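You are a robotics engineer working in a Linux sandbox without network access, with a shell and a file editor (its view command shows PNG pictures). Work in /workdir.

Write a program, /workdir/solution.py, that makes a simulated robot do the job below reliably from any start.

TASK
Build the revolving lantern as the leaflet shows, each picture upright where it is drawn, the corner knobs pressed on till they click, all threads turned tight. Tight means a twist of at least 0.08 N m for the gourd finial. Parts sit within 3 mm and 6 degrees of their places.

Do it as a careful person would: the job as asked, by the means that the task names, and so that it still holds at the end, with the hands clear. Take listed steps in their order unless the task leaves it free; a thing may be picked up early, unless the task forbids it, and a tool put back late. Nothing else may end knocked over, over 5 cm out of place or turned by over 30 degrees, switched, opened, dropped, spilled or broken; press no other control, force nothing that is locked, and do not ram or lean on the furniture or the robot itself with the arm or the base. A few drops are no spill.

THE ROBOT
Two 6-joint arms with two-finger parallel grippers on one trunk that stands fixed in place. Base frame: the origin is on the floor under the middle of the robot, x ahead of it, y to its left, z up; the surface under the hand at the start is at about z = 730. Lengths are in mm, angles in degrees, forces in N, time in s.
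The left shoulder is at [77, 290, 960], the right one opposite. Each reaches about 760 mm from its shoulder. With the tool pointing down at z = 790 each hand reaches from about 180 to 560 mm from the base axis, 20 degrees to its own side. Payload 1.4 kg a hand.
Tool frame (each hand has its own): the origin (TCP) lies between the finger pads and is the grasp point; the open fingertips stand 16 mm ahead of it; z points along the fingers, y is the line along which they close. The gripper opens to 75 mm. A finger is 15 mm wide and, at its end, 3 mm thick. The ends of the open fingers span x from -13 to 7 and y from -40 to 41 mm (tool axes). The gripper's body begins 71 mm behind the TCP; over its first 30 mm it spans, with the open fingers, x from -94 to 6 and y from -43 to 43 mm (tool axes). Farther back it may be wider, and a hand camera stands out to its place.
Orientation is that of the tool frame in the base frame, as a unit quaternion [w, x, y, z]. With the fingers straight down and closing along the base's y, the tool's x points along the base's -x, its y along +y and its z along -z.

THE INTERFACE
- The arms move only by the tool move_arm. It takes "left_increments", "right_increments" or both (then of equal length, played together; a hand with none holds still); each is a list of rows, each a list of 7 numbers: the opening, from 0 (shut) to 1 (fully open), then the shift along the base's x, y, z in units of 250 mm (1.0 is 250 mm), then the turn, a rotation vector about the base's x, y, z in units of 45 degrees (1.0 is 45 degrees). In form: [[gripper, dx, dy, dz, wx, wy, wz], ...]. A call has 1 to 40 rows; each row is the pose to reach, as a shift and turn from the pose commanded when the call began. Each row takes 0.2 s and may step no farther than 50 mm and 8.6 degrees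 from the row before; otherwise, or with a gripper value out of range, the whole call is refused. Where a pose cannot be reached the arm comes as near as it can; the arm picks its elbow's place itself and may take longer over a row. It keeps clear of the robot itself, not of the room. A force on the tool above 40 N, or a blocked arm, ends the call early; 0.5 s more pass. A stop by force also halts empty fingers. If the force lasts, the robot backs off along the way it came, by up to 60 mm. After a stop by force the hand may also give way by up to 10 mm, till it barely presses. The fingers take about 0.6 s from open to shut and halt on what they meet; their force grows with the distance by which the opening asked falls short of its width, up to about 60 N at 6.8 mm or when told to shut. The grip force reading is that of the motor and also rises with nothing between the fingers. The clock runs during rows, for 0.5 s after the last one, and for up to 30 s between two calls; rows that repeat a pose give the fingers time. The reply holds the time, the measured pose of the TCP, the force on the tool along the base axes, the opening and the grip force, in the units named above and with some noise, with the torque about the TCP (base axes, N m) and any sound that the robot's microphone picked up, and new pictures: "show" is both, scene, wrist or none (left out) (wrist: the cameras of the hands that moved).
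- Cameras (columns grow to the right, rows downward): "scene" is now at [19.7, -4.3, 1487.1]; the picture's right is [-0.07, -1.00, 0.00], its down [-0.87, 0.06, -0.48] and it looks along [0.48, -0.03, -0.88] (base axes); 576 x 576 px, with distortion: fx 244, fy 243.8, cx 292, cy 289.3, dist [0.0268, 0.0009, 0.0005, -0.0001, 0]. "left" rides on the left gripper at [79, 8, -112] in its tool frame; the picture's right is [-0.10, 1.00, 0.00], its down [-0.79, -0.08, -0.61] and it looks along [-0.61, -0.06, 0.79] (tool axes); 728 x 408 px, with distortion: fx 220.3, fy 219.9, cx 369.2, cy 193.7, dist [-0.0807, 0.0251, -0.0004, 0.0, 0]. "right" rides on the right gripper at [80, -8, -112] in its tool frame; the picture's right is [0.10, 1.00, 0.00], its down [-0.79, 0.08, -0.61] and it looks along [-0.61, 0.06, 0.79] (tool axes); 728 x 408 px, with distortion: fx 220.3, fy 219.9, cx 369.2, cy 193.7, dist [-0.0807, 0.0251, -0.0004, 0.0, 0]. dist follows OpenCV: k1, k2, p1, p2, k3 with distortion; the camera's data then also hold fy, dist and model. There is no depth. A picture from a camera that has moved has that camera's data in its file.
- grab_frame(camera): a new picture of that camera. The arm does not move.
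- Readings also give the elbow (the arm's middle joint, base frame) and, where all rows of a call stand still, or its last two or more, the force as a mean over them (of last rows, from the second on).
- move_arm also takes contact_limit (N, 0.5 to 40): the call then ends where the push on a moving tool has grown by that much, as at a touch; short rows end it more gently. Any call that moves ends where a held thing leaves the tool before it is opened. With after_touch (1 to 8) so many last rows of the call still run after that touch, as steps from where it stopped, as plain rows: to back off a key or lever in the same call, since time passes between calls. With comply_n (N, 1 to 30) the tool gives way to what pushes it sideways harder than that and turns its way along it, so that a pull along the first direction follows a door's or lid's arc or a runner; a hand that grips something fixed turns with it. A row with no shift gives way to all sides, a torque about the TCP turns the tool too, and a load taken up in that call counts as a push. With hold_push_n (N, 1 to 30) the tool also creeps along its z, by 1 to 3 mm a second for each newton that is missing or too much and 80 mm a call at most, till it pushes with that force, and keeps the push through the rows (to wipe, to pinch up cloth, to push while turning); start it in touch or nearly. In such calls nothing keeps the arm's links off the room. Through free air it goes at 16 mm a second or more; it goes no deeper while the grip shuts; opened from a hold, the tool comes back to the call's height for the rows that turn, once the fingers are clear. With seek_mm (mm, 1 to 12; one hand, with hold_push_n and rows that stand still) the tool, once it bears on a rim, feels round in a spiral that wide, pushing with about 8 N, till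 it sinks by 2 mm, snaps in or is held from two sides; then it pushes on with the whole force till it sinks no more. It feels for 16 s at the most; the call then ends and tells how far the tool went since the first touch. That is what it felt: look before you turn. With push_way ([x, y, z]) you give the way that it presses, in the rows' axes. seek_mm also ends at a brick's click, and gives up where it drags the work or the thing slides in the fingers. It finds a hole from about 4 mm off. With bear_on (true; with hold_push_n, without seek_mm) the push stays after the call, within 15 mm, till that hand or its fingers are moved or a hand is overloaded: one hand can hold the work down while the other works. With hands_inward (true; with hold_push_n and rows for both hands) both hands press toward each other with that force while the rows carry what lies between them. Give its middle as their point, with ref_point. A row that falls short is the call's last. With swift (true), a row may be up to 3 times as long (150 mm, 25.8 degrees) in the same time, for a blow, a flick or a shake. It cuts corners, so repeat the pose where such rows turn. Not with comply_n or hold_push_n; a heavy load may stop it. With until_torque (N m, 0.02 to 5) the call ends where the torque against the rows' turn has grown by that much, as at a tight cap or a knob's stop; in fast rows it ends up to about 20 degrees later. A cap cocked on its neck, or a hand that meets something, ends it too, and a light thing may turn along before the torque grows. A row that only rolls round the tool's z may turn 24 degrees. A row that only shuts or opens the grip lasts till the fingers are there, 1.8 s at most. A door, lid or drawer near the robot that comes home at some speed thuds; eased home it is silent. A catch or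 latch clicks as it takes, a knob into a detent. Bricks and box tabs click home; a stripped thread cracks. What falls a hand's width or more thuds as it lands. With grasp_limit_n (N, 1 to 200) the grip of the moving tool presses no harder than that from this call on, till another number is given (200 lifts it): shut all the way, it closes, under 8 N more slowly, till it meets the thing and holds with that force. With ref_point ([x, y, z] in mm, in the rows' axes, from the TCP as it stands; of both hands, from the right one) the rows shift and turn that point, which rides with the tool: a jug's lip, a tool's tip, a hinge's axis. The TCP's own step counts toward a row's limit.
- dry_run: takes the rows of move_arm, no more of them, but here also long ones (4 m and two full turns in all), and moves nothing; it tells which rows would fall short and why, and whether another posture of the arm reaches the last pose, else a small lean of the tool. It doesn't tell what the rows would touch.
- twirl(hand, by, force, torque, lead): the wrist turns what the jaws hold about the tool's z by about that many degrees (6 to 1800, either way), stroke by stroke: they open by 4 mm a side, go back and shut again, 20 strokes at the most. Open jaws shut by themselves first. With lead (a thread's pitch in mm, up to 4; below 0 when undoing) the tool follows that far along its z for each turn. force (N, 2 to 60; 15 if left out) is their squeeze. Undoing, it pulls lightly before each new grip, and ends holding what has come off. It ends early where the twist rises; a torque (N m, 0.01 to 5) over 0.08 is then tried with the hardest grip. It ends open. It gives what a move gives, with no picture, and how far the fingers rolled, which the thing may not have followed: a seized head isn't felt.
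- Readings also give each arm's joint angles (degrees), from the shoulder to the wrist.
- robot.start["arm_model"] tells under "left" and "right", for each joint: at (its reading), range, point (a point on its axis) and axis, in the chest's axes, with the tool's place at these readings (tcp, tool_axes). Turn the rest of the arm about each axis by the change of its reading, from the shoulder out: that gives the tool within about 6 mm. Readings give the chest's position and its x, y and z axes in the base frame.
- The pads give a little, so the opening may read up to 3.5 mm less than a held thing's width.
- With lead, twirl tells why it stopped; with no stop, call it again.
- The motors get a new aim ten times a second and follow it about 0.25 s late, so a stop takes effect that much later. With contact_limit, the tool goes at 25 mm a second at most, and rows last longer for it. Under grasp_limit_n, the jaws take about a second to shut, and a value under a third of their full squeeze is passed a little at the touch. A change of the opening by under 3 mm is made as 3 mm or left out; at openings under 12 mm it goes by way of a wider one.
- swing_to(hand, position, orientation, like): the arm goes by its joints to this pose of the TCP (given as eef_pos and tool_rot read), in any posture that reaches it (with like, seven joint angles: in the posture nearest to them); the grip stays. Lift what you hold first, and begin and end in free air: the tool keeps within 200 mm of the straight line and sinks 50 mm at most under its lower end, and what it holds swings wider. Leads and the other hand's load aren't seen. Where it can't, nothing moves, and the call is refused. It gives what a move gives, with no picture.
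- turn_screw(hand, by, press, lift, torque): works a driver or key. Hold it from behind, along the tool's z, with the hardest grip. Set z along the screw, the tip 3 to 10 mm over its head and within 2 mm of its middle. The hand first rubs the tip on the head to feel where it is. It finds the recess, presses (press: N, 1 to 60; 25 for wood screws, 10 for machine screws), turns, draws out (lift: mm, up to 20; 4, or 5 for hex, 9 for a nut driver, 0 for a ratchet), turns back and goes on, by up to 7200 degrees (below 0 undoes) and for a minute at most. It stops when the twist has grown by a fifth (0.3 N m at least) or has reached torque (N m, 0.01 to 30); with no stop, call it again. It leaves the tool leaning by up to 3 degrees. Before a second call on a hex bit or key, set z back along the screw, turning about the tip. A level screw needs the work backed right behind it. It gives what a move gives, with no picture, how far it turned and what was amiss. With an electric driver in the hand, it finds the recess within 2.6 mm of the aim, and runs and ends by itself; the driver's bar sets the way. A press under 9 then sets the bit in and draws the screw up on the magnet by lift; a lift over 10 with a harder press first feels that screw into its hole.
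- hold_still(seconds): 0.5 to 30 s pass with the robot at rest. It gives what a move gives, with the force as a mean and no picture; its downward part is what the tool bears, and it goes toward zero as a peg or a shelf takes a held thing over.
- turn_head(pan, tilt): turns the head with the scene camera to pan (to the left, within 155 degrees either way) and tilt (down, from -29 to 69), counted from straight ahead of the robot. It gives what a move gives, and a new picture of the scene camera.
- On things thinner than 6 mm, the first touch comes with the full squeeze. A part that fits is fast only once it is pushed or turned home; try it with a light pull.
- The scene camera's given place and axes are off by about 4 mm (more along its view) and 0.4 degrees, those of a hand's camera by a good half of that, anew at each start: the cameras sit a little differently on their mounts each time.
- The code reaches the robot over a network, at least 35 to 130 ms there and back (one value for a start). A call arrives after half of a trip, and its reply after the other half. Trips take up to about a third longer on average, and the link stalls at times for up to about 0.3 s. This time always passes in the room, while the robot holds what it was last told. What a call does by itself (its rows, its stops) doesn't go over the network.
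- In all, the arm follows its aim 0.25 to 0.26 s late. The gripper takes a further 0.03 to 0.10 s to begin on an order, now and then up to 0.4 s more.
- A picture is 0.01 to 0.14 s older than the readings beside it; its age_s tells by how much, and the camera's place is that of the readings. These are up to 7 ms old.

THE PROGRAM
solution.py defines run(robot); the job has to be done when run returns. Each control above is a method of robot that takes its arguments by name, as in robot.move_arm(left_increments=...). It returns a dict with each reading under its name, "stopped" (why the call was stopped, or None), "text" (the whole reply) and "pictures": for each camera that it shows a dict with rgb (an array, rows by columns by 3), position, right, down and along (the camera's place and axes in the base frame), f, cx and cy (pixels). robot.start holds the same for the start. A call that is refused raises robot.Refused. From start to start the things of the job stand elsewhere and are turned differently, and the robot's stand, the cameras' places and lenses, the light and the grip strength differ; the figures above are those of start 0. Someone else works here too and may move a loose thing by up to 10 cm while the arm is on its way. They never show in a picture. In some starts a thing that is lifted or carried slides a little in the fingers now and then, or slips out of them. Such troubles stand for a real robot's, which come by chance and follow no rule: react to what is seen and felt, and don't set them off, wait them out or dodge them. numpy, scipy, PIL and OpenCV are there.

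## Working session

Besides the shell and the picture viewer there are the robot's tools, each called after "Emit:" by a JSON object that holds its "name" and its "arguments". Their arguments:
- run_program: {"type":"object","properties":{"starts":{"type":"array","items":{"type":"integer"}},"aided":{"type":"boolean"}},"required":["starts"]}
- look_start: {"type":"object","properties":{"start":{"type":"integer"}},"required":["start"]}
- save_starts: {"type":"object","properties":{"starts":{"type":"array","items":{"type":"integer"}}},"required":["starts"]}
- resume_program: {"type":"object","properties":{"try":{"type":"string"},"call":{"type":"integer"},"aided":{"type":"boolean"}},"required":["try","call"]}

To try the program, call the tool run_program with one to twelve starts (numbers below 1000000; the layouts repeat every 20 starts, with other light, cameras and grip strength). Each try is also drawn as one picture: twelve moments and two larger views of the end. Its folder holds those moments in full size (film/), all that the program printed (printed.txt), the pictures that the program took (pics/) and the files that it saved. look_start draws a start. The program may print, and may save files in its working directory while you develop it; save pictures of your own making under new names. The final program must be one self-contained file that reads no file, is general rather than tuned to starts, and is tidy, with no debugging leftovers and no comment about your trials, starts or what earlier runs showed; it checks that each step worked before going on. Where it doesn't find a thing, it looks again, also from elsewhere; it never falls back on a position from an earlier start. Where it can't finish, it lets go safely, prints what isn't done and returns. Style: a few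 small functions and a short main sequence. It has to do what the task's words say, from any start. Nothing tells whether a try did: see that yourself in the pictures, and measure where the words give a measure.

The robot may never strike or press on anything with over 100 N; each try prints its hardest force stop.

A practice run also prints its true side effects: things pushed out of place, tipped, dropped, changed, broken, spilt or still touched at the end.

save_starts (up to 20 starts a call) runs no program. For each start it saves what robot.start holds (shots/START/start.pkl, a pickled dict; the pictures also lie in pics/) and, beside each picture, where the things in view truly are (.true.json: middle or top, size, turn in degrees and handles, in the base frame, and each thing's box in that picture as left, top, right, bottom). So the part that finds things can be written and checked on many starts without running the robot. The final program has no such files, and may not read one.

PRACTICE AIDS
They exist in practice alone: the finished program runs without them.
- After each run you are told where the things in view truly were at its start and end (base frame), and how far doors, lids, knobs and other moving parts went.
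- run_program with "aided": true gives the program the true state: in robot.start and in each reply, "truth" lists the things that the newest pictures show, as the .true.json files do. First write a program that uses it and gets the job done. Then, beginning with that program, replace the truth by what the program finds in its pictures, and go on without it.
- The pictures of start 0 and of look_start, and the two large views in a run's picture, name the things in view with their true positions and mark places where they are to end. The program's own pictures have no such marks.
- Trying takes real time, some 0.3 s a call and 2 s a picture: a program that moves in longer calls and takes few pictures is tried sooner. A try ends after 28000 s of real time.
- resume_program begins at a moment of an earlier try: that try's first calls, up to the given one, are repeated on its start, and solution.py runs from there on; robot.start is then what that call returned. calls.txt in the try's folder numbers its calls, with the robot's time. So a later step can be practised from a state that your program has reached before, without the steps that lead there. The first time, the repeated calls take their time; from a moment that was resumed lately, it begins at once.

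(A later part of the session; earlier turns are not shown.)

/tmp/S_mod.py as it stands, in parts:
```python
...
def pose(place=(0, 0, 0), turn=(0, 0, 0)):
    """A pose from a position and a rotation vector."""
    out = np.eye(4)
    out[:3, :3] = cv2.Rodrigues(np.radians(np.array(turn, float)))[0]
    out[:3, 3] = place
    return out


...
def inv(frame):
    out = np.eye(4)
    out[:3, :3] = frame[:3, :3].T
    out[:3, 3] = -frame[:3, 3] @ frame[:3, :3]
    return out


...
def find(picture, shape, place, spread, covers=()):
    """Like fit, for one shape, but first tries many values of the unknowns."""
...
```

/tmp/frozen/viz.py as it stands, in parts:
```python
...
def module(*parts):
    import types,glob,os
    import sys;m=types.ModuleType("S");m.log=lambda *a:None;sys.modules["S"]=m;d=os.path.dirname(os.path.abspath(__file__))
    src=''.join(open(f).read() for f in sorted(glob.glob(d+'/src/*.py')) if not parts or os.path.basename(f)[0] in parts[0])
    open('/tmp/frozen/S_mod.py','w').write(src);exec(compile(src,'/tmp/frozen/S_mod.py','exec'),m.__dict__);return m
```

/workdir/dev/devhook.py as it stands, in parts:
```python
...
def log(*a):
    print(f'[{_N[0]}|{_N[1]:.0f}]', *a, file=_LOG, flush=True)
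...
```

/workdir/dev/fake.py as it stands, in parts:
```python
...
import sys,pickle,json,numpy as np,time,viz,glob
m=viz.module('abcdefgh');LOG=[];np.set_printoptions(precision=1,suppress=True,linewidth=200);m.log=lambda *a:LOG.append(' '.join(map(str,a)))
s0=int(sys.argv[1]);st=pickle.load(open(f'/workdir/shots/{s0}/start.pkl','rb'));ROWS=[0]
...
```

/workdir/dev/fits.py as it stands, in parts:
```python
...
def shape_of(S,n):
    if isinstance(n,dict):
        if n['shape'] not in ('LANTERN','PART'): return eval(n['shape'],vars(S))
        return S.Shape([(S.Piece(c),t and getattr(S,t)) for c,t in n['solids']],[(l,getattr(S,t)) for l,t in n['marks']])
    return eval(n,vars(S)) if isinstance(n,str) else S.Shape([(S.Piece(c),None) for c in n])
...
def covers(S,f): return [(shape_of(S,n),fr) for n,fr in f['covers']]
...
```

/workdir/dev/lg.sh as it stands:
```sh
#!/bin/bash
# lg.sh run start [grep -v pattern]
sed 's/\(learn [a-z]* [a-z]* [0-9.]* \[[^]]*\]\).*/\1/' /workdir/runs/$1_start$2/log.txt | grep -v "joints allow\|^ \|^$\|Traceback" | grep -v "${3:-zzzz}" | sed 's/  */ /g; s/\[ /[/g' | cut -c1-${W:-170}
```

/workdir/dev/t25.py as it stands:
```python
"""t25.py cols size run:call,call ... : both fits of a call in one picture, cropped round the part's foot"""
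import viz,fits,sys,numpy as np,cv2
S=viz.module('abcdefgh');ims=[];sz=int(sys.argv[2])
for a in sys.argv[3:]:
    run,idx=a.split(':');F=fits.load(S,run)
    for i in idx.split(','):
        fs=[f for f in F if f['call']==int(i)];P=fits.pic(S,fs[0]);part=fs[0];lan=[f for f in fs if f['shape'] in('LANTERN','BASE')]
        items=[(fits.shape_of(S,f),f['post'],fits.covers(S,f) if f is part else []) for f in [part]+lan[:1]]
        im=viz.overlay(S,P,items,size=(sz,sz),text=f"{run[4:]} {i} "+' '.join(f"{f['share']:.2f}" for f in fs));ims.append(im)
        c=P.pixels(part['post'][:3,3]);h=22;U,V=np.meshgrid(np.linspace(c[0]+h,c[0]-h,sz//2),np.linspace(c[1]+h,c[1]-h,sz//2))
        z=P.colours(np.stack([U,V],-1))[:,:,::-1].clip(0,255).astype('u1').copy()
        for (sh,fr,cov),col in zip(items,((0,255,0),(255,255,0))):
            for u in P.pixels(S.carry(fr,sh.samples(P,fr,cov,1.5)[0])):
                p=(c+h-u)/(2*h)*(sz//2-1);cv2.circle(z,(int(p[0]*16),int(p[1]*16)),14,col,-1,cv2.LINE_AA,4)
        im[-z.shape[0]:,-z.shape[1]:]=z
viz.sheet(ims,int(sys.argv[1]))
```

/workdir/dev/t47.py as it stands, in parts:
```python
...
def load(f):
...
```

View /tmp/a.png

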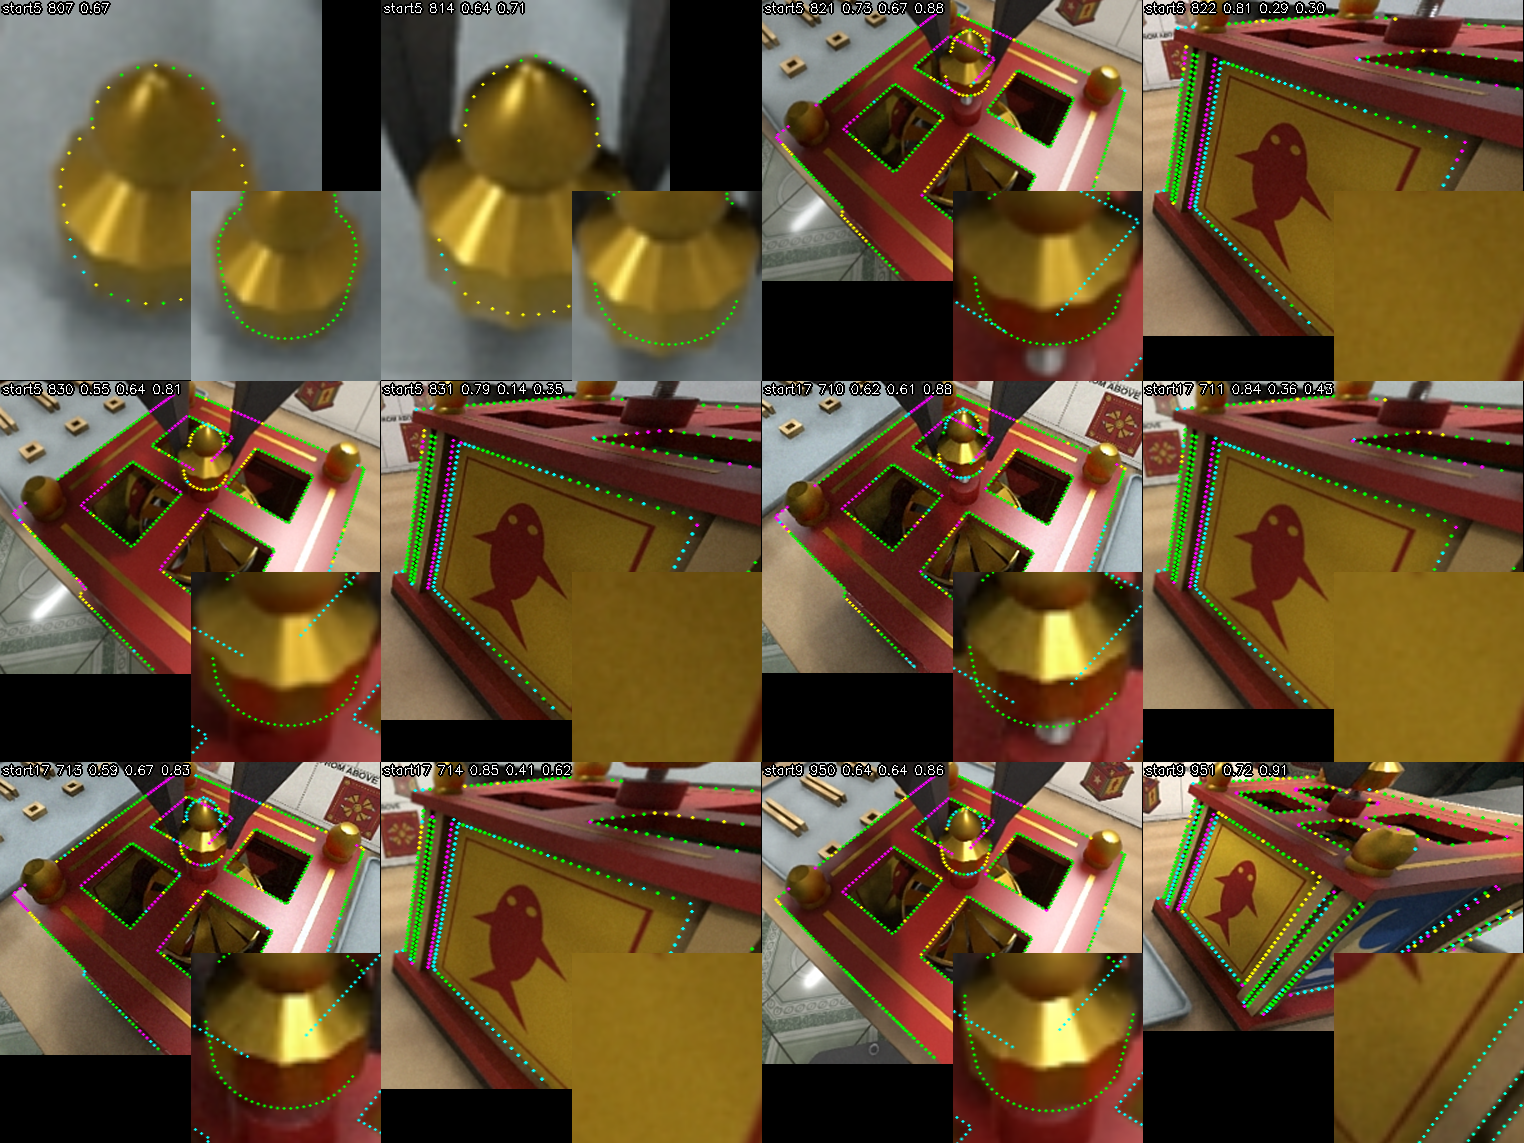

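```bash
cd /workdir/dev; cat > t52.py <<'E'
"""z error at picks: refit spot fits with free z"""
import sys,re,numpy as np,viz,fits
S=viz.module('abcdefgh');run=sys.argv[1]
for s in sys.argv[2].split(','):
    F=fits.load(S,f'{run}_start{s}');log=open(f'/workdir/runs/{run}_start{s}/log.txt').read().split('\n');out=[];name=None;calls=[]
    for l in log:
        m=re.match(r'\[(\d+)\|\d+\] (\S+) ?(\S*)',l)
        if not m: continue
        if m[2]=='=====': name=m[3]
        if m[2]=='plan': calls=[]
        if m[2]=='locate': calls.append(int(m[1]))
        if m[2]=='gripped':
            r=[]
            for c in calls[-2:]:
                f=[f for f in F if f['call']==c][0];P=fits.pic(S,f);sh=fits.shape_of(S,f)
                x,cov,share=S.find(P,sh,lambda x:f['post']@S.pose(x[:3],x[3:]),np.diag(np.square([5,5,5,.3,.3,.3])),fits.covers(S,f))
                z0=(S.inv(f['prior'])@f['post'])[2,3]
                r.append(f'{x[2]:+.1f}' if cov[2,2]<9 else '?')
            out.append(f"{name[:4]} {','.join(r)}")
    print(s,' | '.join(out),flush=True)
E
python3 t52.py 038 0,2,4,5,6,9,13,17
```

```text
0 cand -1.8,-1.6 | cand -1.7,-2.9 | spin ?,-3.7 | drum -1.5,+0.1 | whee -3.1,-0.5 | post +0.1,-0.3 | post +0.1,-3.4 | post +0.4,-4.2 | post +1.0,-0.3 | moon +0.6,? | carp +0.2,-3.7 | star +0.0,-2.3 | lotu -0.2,-1.9 | roof -0.0,+0.0 | knob ?,+0.7 | knob +1.5,+0.9 | knob +0.7,+0.6 | knob +0.3,+0.1 | fini -2.4,-1.7
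2 cand +2.9,-5.7 | cand +0.6,-5.3 | cand +2.0,-5.3 | spin ?,-2.1 | drum -1.6,+0.2 | whee -3.6,-0.9 | post +3.2,+0.4 | post -0.1,+0.9 | post ?,-3.0 | post -0.2,-0.8 | moon +0.0,+1.3 | carp -2.0,? | star -1.2,+6.2 | lotu -0.3,+3.3 | roof -0.0,+0.0 | knob ?,+0.7 | knob -0.3,-0.1 | knob -0.2,+0.9 | knob -0.2,-0.3 | fini ?,-1.1
4 cand +3.8,-6.0 | cand +3.0,-4.6 | spin ?,-1.8 | drum -0.6,+0.2 | whee -3.0,-0.4 | post +3.9,+1.5 | post +0.1,-0.9 | post +5.2,+1.0 | post +0.1,+0.1 | moon +0.5,+12.2 | carp -0.4,+0.6 | star -2.2,+10.6 | lotu -0.5,-0.1
5 cand +3.6,-5.1 | cand +2.2,-5.0 | spin ?,-2.7 | drum -0.4,+0.4 | whee -3.2,-0.7 | post -8.7,-8.0 | post -4.4,-3.9 | post +7.1,+6.1 | post -0.6,-6.1 | moon -1.8,-4.4 | carp -0.7,+1.1 | carp -2.3,+7.1 | star +0.0,-0.5 | lotu -0.0,-0.1 | roof +0.1,+0.0 | knob ?,-0.5 | knob -0.8,+0.9 | knob -0.7,+0.6 | knob -0.8,-1.5 | fini +1.2,+3.9
6 cand +0.1,-1.0 | cand +4.4,+2.4 | spin ?,-3.1 | drum -1.4,-0.1 | whee -3.6,-0.3 | post -0.9,-0.2 | post +0.1,-0.1 | post +0.4,-1.0 | post -0.6,-0.7 | moon -1.3,? | carp -1.3,? | star -0.8,+0.5 | lotu -1.8,+2.0 | roof +0.1,+0.0 | knob ?,-0.6 | knob -1.3,-1.0 | knob -1.8,-2.3
9 cand +2.1,-6.1 | cand +1.5,-6.3 | spin ?,-2.6 | drum -1.6,+0.3 | whee -3.7,-0.9 | post -1.4,-1.7 | post +1.4,-0.7 | post +5.4,-0.3 | post -0.0,+0.8 | moon -0.8,+0.6 | carp -2.5,-0.2 | star -0.8,+15.8 | lotu -0.0,-1.5 | roof +0.0,+0.0 | knob -0.3,+1.2 | knob +0.1,-0.0 | knob +0.6,-0.3 | knob -0.6,-0.9 | fini +0.7,+1.8
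13 cand +2.1,-4.7 | cand +0.9,-4.8 | spin ?,-1.5 | drum -0.1,+0.3 | whee -2.5,+0.1 | post -3.0,-1.2 | post -0.1,-2.3 | post ?,-0.5 | post +0.0,-4.4 | moon +0.3,-3.5 | carp +0.2,+4.5 | star -0.2,-0.1 | lotu +0.2,-0.2 | roof -0.1,+0.0 | knob ?,-0.2 | knob +0.4,-0.1 | knob -0.9,+0.6 | knob -1.2,-0.9 | fini -0.5,-2.3
17 cand -0.7,-6.1 | cand +1.4,-5.0 | spin ?,-1.7 | drum -0.7,+0.5 | whee -2.0,+0.2 | post +8.0,-0.2 | post +0.0,-2.7 | post ?,-1.0 | post +0.3,-0.1 | moon +0.4,-3.9 | carp +0.9,? | star +0.8,+8.9 | lotu +0.5,-2.7 | roof +0.0,+0.0 | knob ?,-0.2 | knob ?,-0.4 | knob ?,-0.6 | knob -0.9,-1.0 | fini +0.1,-0.2
```

```bash
cd /workdir/dev; cat cmp.py | head -40; f(){ echo "--- $1"; W=${W:-135} ./lg.sh 038 $1 "${4:-stoop\|swing\|learn\|settle\|stops so far: .$}" | awk -F'[[|]' -v a=$2 -v b=$3 '$2>=a && $2<=b'; }; f 9 367 402; f 4 490 530
```

```text
"""cmp.py run starts kinds: estimated place (log) against the truth at hover / END"""
import sys,pickle,re,numpy as np
np.set_printoptions(precision=1,suppress=True,linewidth=200)
H={'candle':0,'spindle':0,'drum':53,'wheel':0,'post':0,'panel':0,'roof':0}
SE={'candle':[(0,33,-12),(0,-33,-12)],'spindle':[(0,0,-12)],'drum':[(0,0,34)],'wheel':[(0,0,98)],'post':[(x,y,-12) for x in(60,-60) for y in(60,-60)],'panel':[(60,0,0),(-60,0,0),(0,60,0),(0,-60,0)],'roof':[(0,0,126)]}
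for s in sys.argv[2].split(','):
    T=pickle.load(open(f'/workdir/runs/{sys.argv[1]}_start{s}/truth.pkl','rb'));name=None;rows=[];shares=[]
    for l in open(f'/workdir/runs/{sys.argv[1]}_start{s}/log.txt'):
        m=re.match(r'\[(\d+)\|\d+\] (.*)',l)
        if not m: continue
        c,t=int(m[1]),m[2]
        if t.startswith('====='): name=t[6:];continue
        if t.startswith('learn'): w=t.split();shares.append(w[1][0]+w[2][1]+w[3][1:4].ljust(3,'0'))
        elif not t.startswith(('hover','END','over','entered')): shares=[] if not t.startswith('STUCK') else shares
        if not name or name.split()[-1] not in sys.argv[3].split(',') or not t.startswith(tuple((sys.argv[4] if len(sys.argv)>4 else 'hover,END').split(','))): continue
        k=name.split()[-1];est=np.array(re.search(r'\[([^]]*)\]',t)[1].split(),float)
        B=[x for cc,_,tr in T if cc<=c for x in tr if 'base' in x['name']][-1];a=np.radians(B['yaw']-90);R=np.array([[np.cos(a),np.sin(a)],[-np.sin(a),np.cos(a)]])
        X=[(np.r_[R@np.subtract(x['centre'][:2],B['centre'][:2]),x['foot_top_z'][0]-754],x) for cc,_,tr in T if c-1<=cc<=c for x in tr if name in x['name']]
        C=[(p-q,x) for p,x in X for q in SE[k]]
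        if C: e,x=min(C,key=lambda e:np.linalg.norm(e[0]-est)+(e[0][2]<1)*3);print(s,c,name[:6],t[:9].split()[0],'est',est,'true',e,'tilt',x['tilt'],'err',est-e,*shares)
        shares=[]
--- 9
[367|688] locate 0.77 [-0.05 0.58 -0.21 -0.09 -0.23 -0.18]
[367|688] inspect left post 0.77 [-0.05 0.58 -0.21] [-0.09 -0.23 -0.18]
[367|688] ===== moon panel
[369|688] plan 17 pitch 30 [-22.77 0. 121.79] yaws -88 -90 [-3.88 10.05 121.73 49.59 59.84 -89.35]
[371|695] locate 0.69 [-6.61 0.83 -0.28 0.52 0.07 -0.74]
[373|700] locate 0.8 [0.18 1.43 0.52 0.78 0.03 -0.22]
[375|706] gripped moon panel 2.6 30.7 [0.78 1.57 1.15]
[379|713] lookout 0.05 47 False [25.63 -143.07 127.69]
[382|720] over [-3.03 0.56 158.94]
[383|726] lower [0. 0. 131.] lag [-1.62 1.18 -1.83] [0.32 0.31 0.22] [3.9, -6.0, 2.8]
[385|726] hover [-1.14 1.95 130.12]
[386|732] lower [0. 0. 120.] lag [0.58 -4.83 9.03] [-1.12 -0.26 -0.31] [2.4, -4.4, 4.2]
[388|732] END True [0.09 -2.66 127.23] [0.97 -0.18 -0.11]
[388|732] STUCK
[389|738] lower [0. 0. 120.] lag [-1.32 -3.49 8.82] [-1.23 -0.45 -0.22] [2.4, -4.5, 3.4]
[391|738] END True [-1.39 -2.49 128.11] [-0.75 -0.42 -0.23]
[391|738] STUCK
[392|745] lower [0.07 -0.8 120. ] lag [-0.51 3.11 0.02] [0.12 0.2 -0.28] [3.1, -4.5, 2.6]
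[393|747] lower [0.07 -0.8 113. ] lag [-0.95 3.65 -0.1 ] [0.08 -0.03 -0.24] [4.2, -4.3, 2.7]
[395|747] entered [0.67 -8.65 112. ]
[397|747] END True [-0.02 -10.79 112.53] [-7.02 0.09 -0.23]
[397|747] STUCK
[399|759] lower [0.69 0.9 120. ] lag [6.98 -11.68 24.42] [-3.63 -2.29 -0.29] [2.9, -3.0, 9.5]
[401|759] END True [6.64 -5.26 143.68] [0.93 -2.05 0.03]
[401|759] STUCK
[402|765] lower [-1.36 -0.24 120. ] lag [-2.24 1.52 4.44] [-0.69 -0.17 0.08] [3.4, -4.7, 3.2]
--- 4
[490|952] locate 0.74 [0.01 -0.03 0.83 0.06 0.02 0.44]
[490|952] inspect left star panel 0.74 [0.01 -0.03 0.83] [0.06 0.02 0.44]
[490|952] ===== lotus panel
[492|952] TEXT dry_run left hand would fall short: row 7 (row 7: the arm would meet the other arm; short by 156.0 mm and 1.0 degrees; a
[492|952] plan 160 pitch 50 [-5.61 0. 120.32] yaws -85 0 [-4.98 30.23 100.33 50.33 40.01 -87.77]
[494|961] locate 0.66 [-6.01 -4.12 -0.43 1.26 0.07 -3.57]
[496|965] locate 0.69 [-0.08 3.81 -1.55 -0.16 -0.08 -0.85]
[498|972] gripped lotus panel 2.2 32.5 [1.02 0.45 -0.11]
[502|978] lookout 0.05 5 False [28.64 -241.89 128.61]
[505|987] over [-0.94 -1.79 157.27]
[506|993] lower [0. 0. 131.] lag [-1.22 0.69 3.6 ] [-0.22 0.14 -0.02] [-0.5, 1.6, -0.3]
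[508|993] hover [-0.67 1.74 134.72]
[509|1000] lower [0. 0. 131.] lag [9.94 -5.07 3.77] [-0.96 -1.9 0.8 ] [-0.1, 0.4, 1.3]
[511|1000] hover [10.29 -5.55 135.3 ]
[512|1007] lower [0. 0. 131.] lag [9.38 -3.13 15.61] [-1.37 -2.13 0.45] [-0.8, -0.3, 5.6]
[514|1007] hover [4.45 -1.6 144.18]
[515|1013] lower [0. 0. 120.] lag [-0.33 -1.58 13.28] [-0.88 -1.04 -0.05] [-1.6, 1.3, 5.7]
[517|1013] END False [-3.41 -0.74 131.51] [-0.16 -1.71 -0.39]
[517|1013] STUCK
[518|1020] lower [0. 0. 120.] lag [3.57 -2.75 10.17] [-1.44 -1.21 0.31] [0.8, -0.1, 4.2]
[520|1020] END False [23.8 -2.58 139.43] [-2.15 -9.68 0.66]
[520|1020] STUCK
[521|1026] lower [0.07 -0.8 120. ] lag [-5.71 -1.82 -0.88] [-1.34 0.15 -0.94] [0.0, 0.1, 3.9]
[522|1028] lower [0.07 -0.8 113. ] lag [-2.83 -4.04 5.48] [-1.57 -0.16 -0.79] [-3.1, 6.2, -0.2]
[524|1028] END False [4.05 -5.37 121.43] [-1.63 -4. -0.73]
[524|1028] STUCK
[525|1035] lower [0.69 0.9 120. ] lag [1.82 -5.22 4.95] [-3.11 -1.22 -1.18] [-2.2, 4.9, 2.4]
[527|1035] END False [3.32 -3.94 124.02] [-3.06 -0.9 -1.25]
[527|1035] STUCK
[528|1041] lower [-1.36 -0.24 120. ] lag [-1.91 -2.98 4.96] [-2.78 -0.56 -1.24] [-2.2, 3.2, 3.2]
[530|1041] END False [-1.48 -3.57 125.88] [-2.75 -0.45 -1.2 ]
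[530|1041] STUCK
```

```bash
cd /workdir/dev; python3 cmp.py 038 9 panel hover,END,entered | cut -c1-120 | awk '$2<445 || $2>590' | head -44; echo; python3 cmp.py 038 0,2,5,6,13,17 panel hover,END | cut -c1-125 | awk '$4=="hover" || $0 ~ /true \[[^]]* 1[0-9][0-9]\.\]/'
```

```text
9 385 moon p hover est [ -1.1   1.9 130.1] true [ -1.  -1. 126.] tilt 2 err [-0.1  3.   4.1] ll.58 ll.57 li.64 ri.65 ll.
9 388 moon p END est [  0.1  -2.7 127.2] true [  0.  -6. 126.] tilt 0 err [0.1 3.3 1.2] ll.61 ll.68 li.69 ri.62 ll.64 ll
9 391 moon p END est [ -1.4  -2.5 128.1] true [ -1.  -5. 126.] tilt 3 err [-0.4  2.5  2.1] ll.70 ll.66 li.72 ri.62 ll.48
9 395 moon p entered est [  0.7  -8.7 112. ] true [  1.   1. 111.] tilt 2 err [-0.3 -9.7  1. ] ll.64 ll.64 li.55 ri.66 l
9 397 moon p END est [ -0.  -10.8 112.5] true [  1.   1. 111.] tilt 2 err [ -1.  -11.8   1.5] ll.61 ll.67 li.59 ri.66 ll
9 401 moon p END est [  6.6  -5.3 143.7] true [  6.  -3. 142.] tilt 5 err [ 0.6 -2.3  1.7] ll.43 ll.46 li.71 ri.66 ll.63
9 404 moon p END est [ -3.    3.1 124.4] true [ -3.   7. 123.] tilt 2 err [ 0.  -3.9  1.4] ll.65 ll.66 li.65 ri.66 ll.00
9 407 moon p END est [ 10.4  -7.5 147.6] true [  9.  -4. 145.] tilt 4 err [ 1.4 -3.5  2.6] ll.43 ll.40 li.70 ri.66 ll.58
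9 410 moon p END est [  8.6 -13.5 148.3] true [  7.  -5. 148.] tilt 5 err [ 1.6 -8.5  0.3] ll.42 ll.48 li.74 ri.65 ll.68
9 414 moon p entered est [ -3.    7.1 112. ] true [ -3.  11. 110.] tilt 3 err [ 0.  -3.9  2. ] ll.72 ll.73 li.60 ri.68 l
9 416 moon p END est [ -2.9   7.4 111.8] true [ -3.  11. 110.] tilt 3 err [ 0.1 -3.6  1.8] ll.72 ll.74 li.63 ri.69 ll.00
9 421 moon p entered est [ -1.8   8.4 111.9] true [ -1.  12. 109.] tilt 3 err [-0.8 -3.6  2.9] ll.69 ll.70 li.55 ri.72 l
9 423 moon p END est [ -1.8   8.6 111.8] true [ -1.  12. 109.] tilt 3 err [-0.8 -3.4  2.8] ll.69 ll.78 li.53 ri.72 ll.00
9 427 moon p END est [ -6.7   5.5 124.1] true [ -7.  10. 122.] tilt 3 err [ 0.3 -4.5  2.1] ll.65 ll.69 li.65 ri.71 ll.00
9 430 moon p END est [  7.4 -11.2 148.3] true [  6.  -6. 146.] tilt 4 err [ 1.4 -5.2  2.3] ll.43 ll.46 li.83 ri.70 ll.68
9 434 moon p entered est [ -2.9  11.3 109.5] true [ -3.  15. 106.] tilt 4 err [ 0.1 -3.7  3.5] ll.72 ll.69 li.59 ri.71 l
9 436 moon p END est [ -2.9  11.3 109.3] true [ -3.  16. 106.] tilt 4 err [ 0.1 -4.7  3.3] ll.78 ll.79 li.59 ri.72 ll.00
9 440 moon p END est [ -7.3   1.1 124.7] true [ -7.   6. 121.] tilt 3 err [-0.3 -4.9  3.7] ll.71 ll.70 li.73 ri.72 ll.00
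9 443 moon p END est [ 11.7  -9.6 147.8] true [ 10.  -5. 146.] tilt 4 err [ 1.7 -4.6  1.8] ll.43 ll.53 li.75 ri.73 ll.74
9 600 moon p hover est [  0.2   0.5 131.4] true [  1.   1. 129.] tilt 1 err [-0.8 -0.5  2.4] ll.86 li.75 ri.68 ll.75 ll.
9 604 moon p entered est [  0.8   1.8 111.9] true [  2.   2. 111.] tilt 0 err [-1.2 -0.2  0.9] ll.87 li.71 ri.70 ll.75 l
9 607 moon p END est [ 0.8 -0.4  6.3] true [ 1. -1.  6.] tilt 1 err [-0.2  0.6  0.3] ll.00 ll.00 li.72 ri.54 ll.78 ll.87
9 611 moon p END est [ -5.   -3.8 122.4] true [ -2.  -5. 124.] tilt 1 err [-3.   1.2 -1.6] ll.92 li.66 ri.55 ll.61 ll.58
9 615 moon p entered est [ -0.7  -2.8 116.6] true [  2.  -1. 114.] tilt 1 err [-2.7 -1.8  2.6] ll.89 li.66 ri.68 ll.86
9 618 moon p END est [ 1.  -0.9  1.4] true [2. 0. 0.] tilt 1 err [-1.  -0.9  1.4] ll.00 ll.00 li.75 ri.69 ll.90
9 642 carp p hover est [ -0.3   1.3 133. ] true [  1.   1. 133.] tilt 0 err [-1.3  0.3 -0. ] ll.49 ll.49 li.68 ri.72 ll.
9 646 carp p entered est [ -0.4  -0.3 114.6] true [  1.   0. 114.] tilt 0 err [-1.4 -0.3  0.6] ll.49 ll.49 li.66 ri.71 l
9 649 carp p END est [-0.2 -0.3 -1. ] true [1. 0. 0.] tilt 0 err [-1.2 -0.3 -1. ] ll.00 ll.00 li.69 ri.72 ll.87
9 671 star p hover est [ -2.4   4.  128.4] true [ -2.   2. 127.] tilt 1 err [-0.4  2.   1.4] ll.70 ll.77 li.80 ri.74 ll.
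9 674 star p hover est [ -3.3   2.1 128.6] true [ -3.   1. 128.] tilt 1 err [-0.3  1.1  0.6] ll.80 ll.71 li.79 ri.76 ll.
9 677 star p hover est [ -0.9  -0.1 130.4] true [  0.   0. 130.] tilt 0 err [-0.9 -0.1  0.4] ll.73 ll.74 li.76 ri.77 ll.
9 681 star p entered est [ -0.3   0.6 110.6] true [  0.   0. 111.] tilt 0 err [-0.3  0.6 -0.4] ll.76 ll.71 li.83 ri.76 l
9 684 star p END est [-0.  -1.3 -0.5] true [0. 0. 0.] tilt 0 err [-0.  -1.3 -0.5] ll.00 ll.00 li.79 ri.72 ll.72 ll.75
9 708 lotus  hover est [ -0.5   0.1 128.1] true [  1.   1. 127.] tilt 1 err [-1.4 -0.9  1.1] ll.77 ll.75 li.56 ri.65 ll.
9 711 lotus  hover est [  2.6   3.5 128.4] true [  3.   3. 126.] tilt 1 err [-0.4  0.5  2.4] ll.61 ll.70 li.57 ri.61 ll.
9 714 lotus  hover est [  0.8  -0.6 129. ] true [  2.  -1. 128.] tilt 1 err [-1.1  0.4  1. ] ll.68 ll.67 li.58 ri.62 ll.
9 717 lotus  END est [  1.7  -0.2 127.1] true [  2.   0. 126.] tilt 1 err [-0.3 -0.2  1.1] ll.71 ll.72 li.60 ri.64 ll.71
9 720 lotus  END est [  1.7   0.2 126.8] true [  2.   0. 126.] tilt 0 err [-0.3  0.2  0.8] ll.62 ll.71 li.58 ri.62 ll.71
9 723 lotus  END est [  1.6  -0.6 126.9] true [  1.  -1. 127.] tilt 0 err [ 0.6  0.4 -0.1] ll.62 ll.65 li.59 ri.60 ll.72
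9 726 lotus  END est [  1.4  -0.5 127. ] true [  0.  -1. 127.] tilt 1 err [1.4 0.5 0. ] ll.71 ll.65 li.60 ri.64 ll.70 ll
9 729 lotus  END est [ -1.3  -0.9 127.1] true [ -2.  -1. 127.] tilt 1 err [0.7 0.1 0.1] ll.66 ll.68 li.56 ri.64 ll.70 ll
9 732 lotus  END est [  0.8  -0.8 126.8] true [  0.  -1. 127.] tilt 1 err [ 0.8  0.2 -0.2] ll.72 ll.71 li.59 ri.63 ll.71
9 735 lotus  END est [ -0.6   3.1 126.8] true [ -2.   3. 126.] tilt 1 err [1.4 0.1 0.8] ll.63 ll.70 li.55 ri.63 ll.73 ll
9 739 lotus  entered est [ -2.6  -1.8 112.2] true [ -3.  -2. 112.] tilt 0 err [0.4 0.2 0.2] ll.71 ll.72 li.75 ri.63 ll.7

0 368 moon p hover est [ -0.7   2.7 133.4] true [ -1.   2. 133.] tilt 0 err [0.3 0.7 0.4] ll.61 ll.63 li.74 ri.82 ll.57 ll.54
0 398 carp p hover est [ -0.3   0.6 128. ] true [  0.   0. 128.] tilt 0 err [-0.3  0.6 -0. ] ll.43 ll.59 li.73 ri.74 ll.75 ll
0 402 carp p END est [ -0.   -0.  116.5] true [  0.  -1. 116.] tilt 0 err [-0.   1.   0.5] ll.39 ll.43 li.76 ri.73 ll.86 ll.8
0 435 star p hover est [ -0.3   0.6 135.7] true [  0.   1. 135.] tilt 0 err [-0.3 -0.4  0.7] ll.80 ll.78 li.70 ri.72 ll.82
0 438 star p hover est [  0.3  -0.2 134.5] true [  0.   0. 134.] tilt 1 err [ 0.3 -0.2  0.5] ll.81 li.72 ri.70 ll.83
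0 441 star p hover est [ -1.5   0.5 130.2] true [ -1.   1. 130.] tilt 0 err [-0.5 -0.5  0.2] ll.80 ll.83 li.71 ri.70 ll.81
0 473 lotus  hover est [  0.8   1.4 132.9] true [  1.   1. 133.] tilt 0 err [-0.2  0.4 -0.1] ll.59 ll.71 li.65 ri.65 ll.70 ll
2 422 moon p hover est [ -1.2  -0.7 130.1] true [ -1.  -2. 129.] tilt 0 err [-0.2  1.3  1.1] ll.61 ll.63 li.77 ri.81 ll.65 ll
2 425 moon p END est [  0.4  -2.1 126.4] true [  0.  -4. 126.] tilt 1 err [0.4 1.9 0.4] ll.58 ll.59 li.71 ri.70 ll.65 ll.66
2 428 moon p END est [ -1.   -2.3 127. ] true [ -1.  -3. 126.] tilt 1 err [-0.   0.7  1. ] ll.62 ll.59 li.66 ri.72 ll.65 ll.6
2 458 carp p hover est [ -1.6   0.  129.9] true [ -1.   0. 130.] tilt 1 err [-0.6  0.  -0.1] ll.49 ll.55 li.69 ri.71 ll.81
2 489 star p hover est [ -2.2   2.  127. ] true [ -2.   2. 127.] tilt 1 err [-0.2 -0.  -0. ] ll.68 ll.70 li.80 ri.69 ll.82
2 492 star p hover est [ -0.7   0.2 129.9] true [ -1.   1. 130.] tilt 0 err [ 0.3 -0.8 -0.1] ll.69 ll.70 li.79 ri.69 ll.91
2 523 lotus  hover est [ -1.4   0.8 127.2] true [ -1.   0. 126.] tilt 1 err [-0.4  0.8  1.2] ll.62 ll.60 li.63 ri.66 ll.69 ll
2 526 lotus  hover est [ -1.2  -0.7 130.9] true [ -1.  -1. 130.] tilt 0 err [-0.2  0.3  0.9] ll.57 ll.64 li.64 ri.65 ll.65 ll
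2 529 lotus  END est [  0.6  -1.4 127.8] true [  2.  -1. 126.] tilt 1 err [-1.4 -0.4  1.8] ll.68 ll.67 li.68 ri.44 ll.67 ll.6
2 532 lotus  END est [ -1.1  -1.1 128.2] true [  2.   0. 126.] tilt 1 err [-3.1 -1.1  2.2] ll.60 ll.62 li.67 ri.54 ll.67 ll.6
2 535 lotus  END est [  0.3  -0.4 126.7] true [  7.   0. 126.] tilt 1 err [-6.7 -0.4  0.7] ll.69 ll.65 li.64 ri.48 ll.63 ll.6
2 538 lotus  END est [  0.9   0.5 127. ] true [  8.   1. 126.] tilt 1 err [-7.1 -0.5  1. ] ll.57 ll.48 li.65 ri.43 ll.72 ll.7
2 541 lotus  END est [ -1.4  -0.9 126.7] true [  5.   0. 125.] tilt 1 err [-6.4 -0.9  1.7] ll.57 ll.66 li.61 ri.45 ll.71 ll.7
2 544 lotus  END est [  2.3  -1.6 127.5] true [  6.  -1. 126.] tilt 1 err [-3.7 -0.6  1.5] ll.63 ll.63 li.61 ri.38
2 547 lotus  END est [  0.8   3.8 125.7] true [  2.   4. 126.] tilt 1 err [-1.2 -0.2 -0.3] ll.68 ll.69 li.62 ri.64 ll.69 ll.6
5 414 moon p hover est [  2.6   1.9 130.9] true [  3.   2. 130.] tilt 0 err [-0.4 -0.1  0.9] ll.72 ll.71 li.68 ri.81 ll.67 ll
5 524 carp p hover est [  1.6   0.5 143.6] true [  1.   0. 143.] tilt 1 err [0.6 0.5 0.6] ll.59 ll.60 li.70 ri.67 ll.84
5 527 carp p hover est [  1.1  -0.6 134.6] true [  2.  -1. 135.] tilt 1 err [-0.9  0.4 -0.4] ll.43 ll.48 li.59 ri.67 ll.83
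5 530 carp p hover est [ -1.    1.5 130.3] true [  0.   1. 131.] tilt 0 err [-1.   0.5 -0.7] ll.62 ll.63 li.68 ri.66 ll.84
5 564 star p hover est [  5.9 -13.2 144.8] true [  5. -16. 142.] tilt 4 err [0.9 2.8 2.8] ll.85 li.70 ri.39
5 567 star p hover est [ -3.3   3.5 126.5] true [ -2.   2. 126.] tilt 1 err [-1.3  1.5  0.5] ll.85 li.80 ri.71 ll.87 ll.88
5 570 star p hover est [ -3.4   2.9 125.2] true [ -2.   2. 125.] tilt 1 err [-1.4  0.9  0.2] ll.82 li.79 ri.69 ll.86
5 607 lotus  hover est [  0.    1.4 130.1] true [  1.   1. 130.] tilt 1 err [-1.   0.4  0.1] ll.78 ll.74 li.56 ri.67 ll.74 ll
5 610 lotus  END est [  4.5   1.4 126.3] true [  4.   1. 125.] tilt 1 err [0.5 0.4 1.3] ll.75 ll.78 li.58 ri.53 ll.76 ll.77
6 398 moon p hover est [ -0.6  24.3 137.8] true [ -1.  12. 126.] tilt 12 err [ 0.4 12.3 11.8] ll.45 ll.61 li.70 ri.63 ll.76 l
6 401 moon p hover est [ -2.    3.  131.4] true [ -2.   4. 131.] tilt 0 err [-0.  -1.   0.4] ll.74 ll.74 li.71 ri.62 ll.80
6 430 carp p hover est [ -1.5   0.1 129.7] true [ -1.   0. 129.] tilt 1 err [-0.5  0.1  0.7] ll.45 ll.59 li.67 ri.71 ll.72 ll
6 433 carp p END est [  1.2   0.5 128.8] true [  1.   1. 126.] tilt 1 err [ 0.2 -0.5  2.8] ll.38 ll.56 li.69 ri.68 ll.77 ll.7
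6 436 carp p END est [ -0.1  -0.1 123.4] true [ -1.   1. 123.] tilt 1 err [ 0.9 -1.1  0.4] ll.47 ll.47 li.67 ri.72 ll.79 ll.7
6 439 carp p END est [ -0.1  -0.3 124.5] true [ -1.   0. 124.] tilt 0 err [ 0.9 -0.3  0.5] ll.40 ll.48 li.68 ri.72 ll.77 ll.7
6 442 carp p END est [  1.4   0.6 127.8] true [  1.   1. 126.] tilt 0 err [ 0.4 -0.4  1.8] ll.41 ll.49 li.68 ri.66 ll.74 ll.7
6 445 carp p END est [  0.1  -0.4 128.4] true [ -1.   0. 126.] tilt 1 err [ 1.1 -0.4  2.4] ll.47 ll.56 li.62 ri.64 ll.76 ll.7
6 476 star p hover est [ -3.5   1.9 126.5] true [ -3.  -1. 125.] tilt 1 err [-0.5  2.9  1.5] ll.68 ll.71 li.75 ri.53 ll.88
6 479 star p hover est [ -0.9  -1.4 125.7] true [  0.  -2. 125.] tilt 1 err [-0.9  0.6  0.7] ll.69 ll.71 li.78 ri.65 ll.87
6 482 star p hover est [ -0.8  -0.3 131.1] true [  0.   0. 130.] tilt 1 err [-0.8 -0.3  1.1] ll.71 ll.68 li.75 ri.68 ll.89
6 485 star p END est [ -0.5  -1.1 128.1] true [ -1.  -1. 126.] tilt 1 err [ 0.5 -0.1  2.1] ll.65 ll.68 li.76 ri.64 ll.85
6 516 lotus  hover est [  0.3   2.1 127.7] true [  1.   2. 127.] tilt 1 err [-0.7  0.1  0.7] ll.65 ll.81 li.56 ri.59 ll.73 ll
6 519 lotus  hover est [ -0.3  -0.8 128.6] true [  0.  -1. 128.] tilt 0 err [-0.3  0.2  0.6] ll.74 ll.80 li.61 ri.60 ll.69 ll
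6 522 lotus  END est [  2.8  -1.7 128.2] true [  3.  -2. 126.] tilt 1 err [-0.2  0.3  2.2] ll.75 ll.70 li.61 ri.59 ll.68 ll.6
13 403 moon p hover est [  0.6   0.  132.2] true [  0.   0. 132.] tilt 0 err [0.6 0.  0.2] ll.56 ll.64 li.55 ri.79 ll.63 ll.6
13 433 carp p hover est [  0.6  -0.5 127. ] true [  1.  -2. 126.] tilt 1 err [-0.4  1.5  1. ] ll.51 ll.58 li.75 ri.74 ll.85
13 436 carp p hover est [ -0.4  -0.7 132.4] true [  0.  -2. 132.] tilt 0 err [-0.4  1.3  0.4] ll.55 ll.56 li.72 ri.73 ll.83
13 469 star p hover est [  1.3   0.8 132.2] true [  1.   1. 132.] tilt 0 err [ 0.3 -0.2  0.2] ll.86 li.73 ri.76 ll.91
13 501 lotus  hover est [  2.1   1.9 131.6] true [  2.   1. 131.] tilt 0 err [0.1 0.9 0.6] ll.76 ll.73 li.46 ri.68 ll.70 ll.7
17 409 moon p hover est [  1.6   2.  135.2] true [  1.   2. 134.] tilt 1 err [ 0.6 -0.   1.2] ll.65 ll.62 li.66 ri.80 ll.62 l
17 412 moon p hover est [  0.7  -0.7 131.5] true [  0.   0. 130.] tilt 1 err [ 0.7 -0.7  1.5] ll.66 ll.74 li.73 ri.83 ll.61 l
17 442 carp p hover est [  1.2   2.  129.2] true [  2.   1. 129.] tilt 0 err [-0.8  1.   0.2] ll.48 ll.54 li.68 ri.76 ll.78 l
17 474 star p hover est [  1.4   1.7 131.9] true [  2.   3. 132.] tilt 0 err [-0.6 -1.3 -0.1] ll.66 ll.67 li.66 ri.72 ll.93
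17 506 lotus  hover est [  1.4   1.9 134.7] true [  2.   2. 134.] tilt 0 err [-0.6 -0.1  0.7] ll.69 ll.66 li.43 ri.67 ll.73 l
17 509 lotus  hover est [ -0.3   2.2 126.7] true [  1.   2. 126.] tilt 1 err [-1.3  0.2  0.7] ll.67 ll.74 li.54 ri.66 ll.79 l
17 512 lotus  hover est [  0.   -2.1 132.2] true [  0.  -1. 132.] tilt 0 err [ 0.  -1.1  0.2] ll.71 ll.76 li.57 ri.70 ll.74 l
```

```bash
cd /workdir/dev; python3 t25.py 4 380 038_start9:384,385,394,395 038_start2:534,535 038_start4:507,508;  W=200 ./lg.sh 038 4 "learn\|swing" | awk -F'[[|]' '$2>=505 && $2<=515' | grep "stoop\|lower"; W=150 ./lg.sh 038 9 | awk -F'[[|]' '$2>=380 && $2<=397' | grep "learn\|lower"
```

```text
[506|993] stoop [1.31 1.85 3.56 -1.93 3.3 3.08] [0.02 0.36 0.25 -0.5 0.21 -0.07] [0.23 0.65 0.81 -0.63 0.73 0.71] [67.04 49.17 34.86 73.27 135.29 60.13]
[506|993] lower [0. 0. 131.] lag [-1.22 0.69 3.6 ] [-0.22 0.14 -0.02] [-0.5, 1.6, -0.3]
[509|1000] stoop [1.26 1.15 4.89 -3. 3.08 2.41] [0.05 -0.36 0.51 1.36 -1.56 -0.16] [0.23 0.78 0.9 -0.89 0.8 0.69] [67.38 49.12 35.21 72.87 135.53 59.94]
[509|1000] lower [0. 0. 131.] lag [9.94 -5.07 3.77] [-0.96 -1.9 0.8 ] [-0.1, 0.4, 1.3]
[512|1007] stoop [1.27 1.18 4.83 -3.01 3.1 2.38] [0.08 0.71 1.16 0.51 -1.44 0.39] [0.25 0.65 1.17 0.14 -0.36 0.63] [67.18 48.5 36.35 72.21 135.06 59.79]
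[512|1007] lower [0. 0. 131.] lag [9.38 -3.13 15.61] [-1.37 -2.13 0.45] [-0.8, -0.3, 5.6]
[515|1013] stoop [1.24 1.16 4.82 -3.54 2.9 1.63] [-0.43 1.18 0.4 -0.45 -0.71 -0.12] [0.28 1.09 2.02 0.41 -1.46 0.79] [66.76 47.11 41.14 67.79 134.89 58.97]
[515|1013] lower [0. 0. 120.] lag [-0.33 -1.58 13.28] [-0.88 -1.04 -0.05] [-1.6, 1.3, 5.7]
[381|720] learn left slip 0.69 [0.1 -0.36 -0.06 -0.26 -0.38 0.07]
[381|720] learn left slip 0.7 [0.09 -0.34 -0.36 -0.32 -0.53 0.07]
[381|720] learn left site 0.72 [352.02 -64.01 0.03]
[382|720] learn right site 0.66 [352.49 -62.19 -0.51]
[382|720] learn left slip 0.0 [0.1 -0.36 -0.06 -0.26 -0.38 0.07]
[382|720] learn left slip 0.0 [0.1 -0.36 -0.06 -0.26 -0.38 0.07]
[383|726] lower [0. 0. 131.] lag [-1.62 1.18 -1.83] [0.32 0.31 0.22] [3.9, -6.0, 2.8]
[384|726] learn left slip 0.58 [-0.11 -0.29 -0.07 -0.21 0.16 0.07]
[384|726] learn left slip 0.57 [-0.38 -0.3 -1.45 -0.15 2.06 0.06]
[384|726] learn left site 0.64 [352.37 -64.24 -0.3 ]
[385|726] learn right site 0.65 [352.19 -62.01 -0.51]
[385|726] learn left slip 0.22 [1.45 -0.12 0.08 -0.25 -1.57 0.35]
[385|726] learn left slip 0.32 [1. -0.29 -6.56 -0.21 -2.67 0.12]
[386|732] lower [0. 0. 120.] lag [0.58 -4.83 9.03] [-1.12 -0.26 -0.31] [2.4, -4.4, 4.2]
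[387|732] learn left slip 0.61 [-0.09 -0.33 -0.05 -0.3 0.19 0.07]
[387|732] learn left slip 0.68 [-0.36 -0.32 -1.51 -0.22 1.51 0.06]
[387|732] learn left site 0.69 [352.34 -64.07 -0.32]
[388|732] learn right site 0.62 [353.13 -61.31 -0.04]
[388|732] learn left slip 0.64 [0.61 -0.5 -1.66 -0.3 2.22 -0.13]
[388|732] learn left slip 0.63 [1.02 -0.39 -3.12 -0.33 2.74 0.03]
[389|738] lower [0. 0. 120.] lag [-1.32 -3.49 8.82] [-1.23 -0.45 -0.22] [2.4, -4.5, 3.4]
[390|738] learn left slip 0.7 [0.01 -0.06 -0.02 -0.05 -0.16 0. ]
[390|738] learn left slip 0.66 [0.17 -0.06 0.67 -0.09 -0.74 0. ]
[390|738] learn left site 0.72 [352.55 -63.78 -0.64]
[391|738] learn right site 0.62 [353.01 -61.07 -0.04]
[391|738] learn left slip 0.48 [0.05 -0.1 -0.47 -0.04 0.45 -0.05]
[391|738] learn left slip 0.43 [0.44 -0.05 -1.92 -0.04 -1.13 0.03]
[392|745] lower [0.07 -0.8 120. ] lag [-0.51 3.11 0.02] [0.12 0.2 -0.28] [3.1, -4.5, 2.6]
[393|747] lower [0.07 -0.8 113. ] lag [-0.95 3.65 -0.1 ] [0.08 -0.03 -0.24] [4.2, -4.3, 2.7]
[394|747] learn left slip 0.64 [-0.01 0.03 -0.05 0.19 -0.29 -0.01]
[394|747] learn left slip 0.64 [0.1 -0.01 0.91 0.05 -2.45 -0. ]
[394|747] learn left site 0.55 [351.81 -64.69 -0.45]
[395|747] learn right site 0.66 [351.51 -61.42 -0.47]
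[395|747] learn left slip 0.48 [2.84 0.39 0.38 0.16 -2.82 0.55]
[395|747] learn left slip 0.52 [1.19 0.11 -1.4 0.18 -6.01 0.13]
[396|747] learn left slip 0.61 [0.08 -0.14 0.19 -0.22 0.36 0.03]
[396|747] learn left slip 0.67 [0.21 -0.08 2.46 -0.11 2.97 0.02]
[396|747] learn left site 0.59 [351.88 -65.13 -0.47]
[397|747] learn right site 0.66 [351.07 -61.6 -0.42]
[397|747] learn left slip 0.38 [0.94 -0.03 0.19 -0.23 -0.28 0.2 ]
[397|747] learn left slip 0.43 [0.48 -0.11 0.19 -0.23 -1.09 0.08]
```

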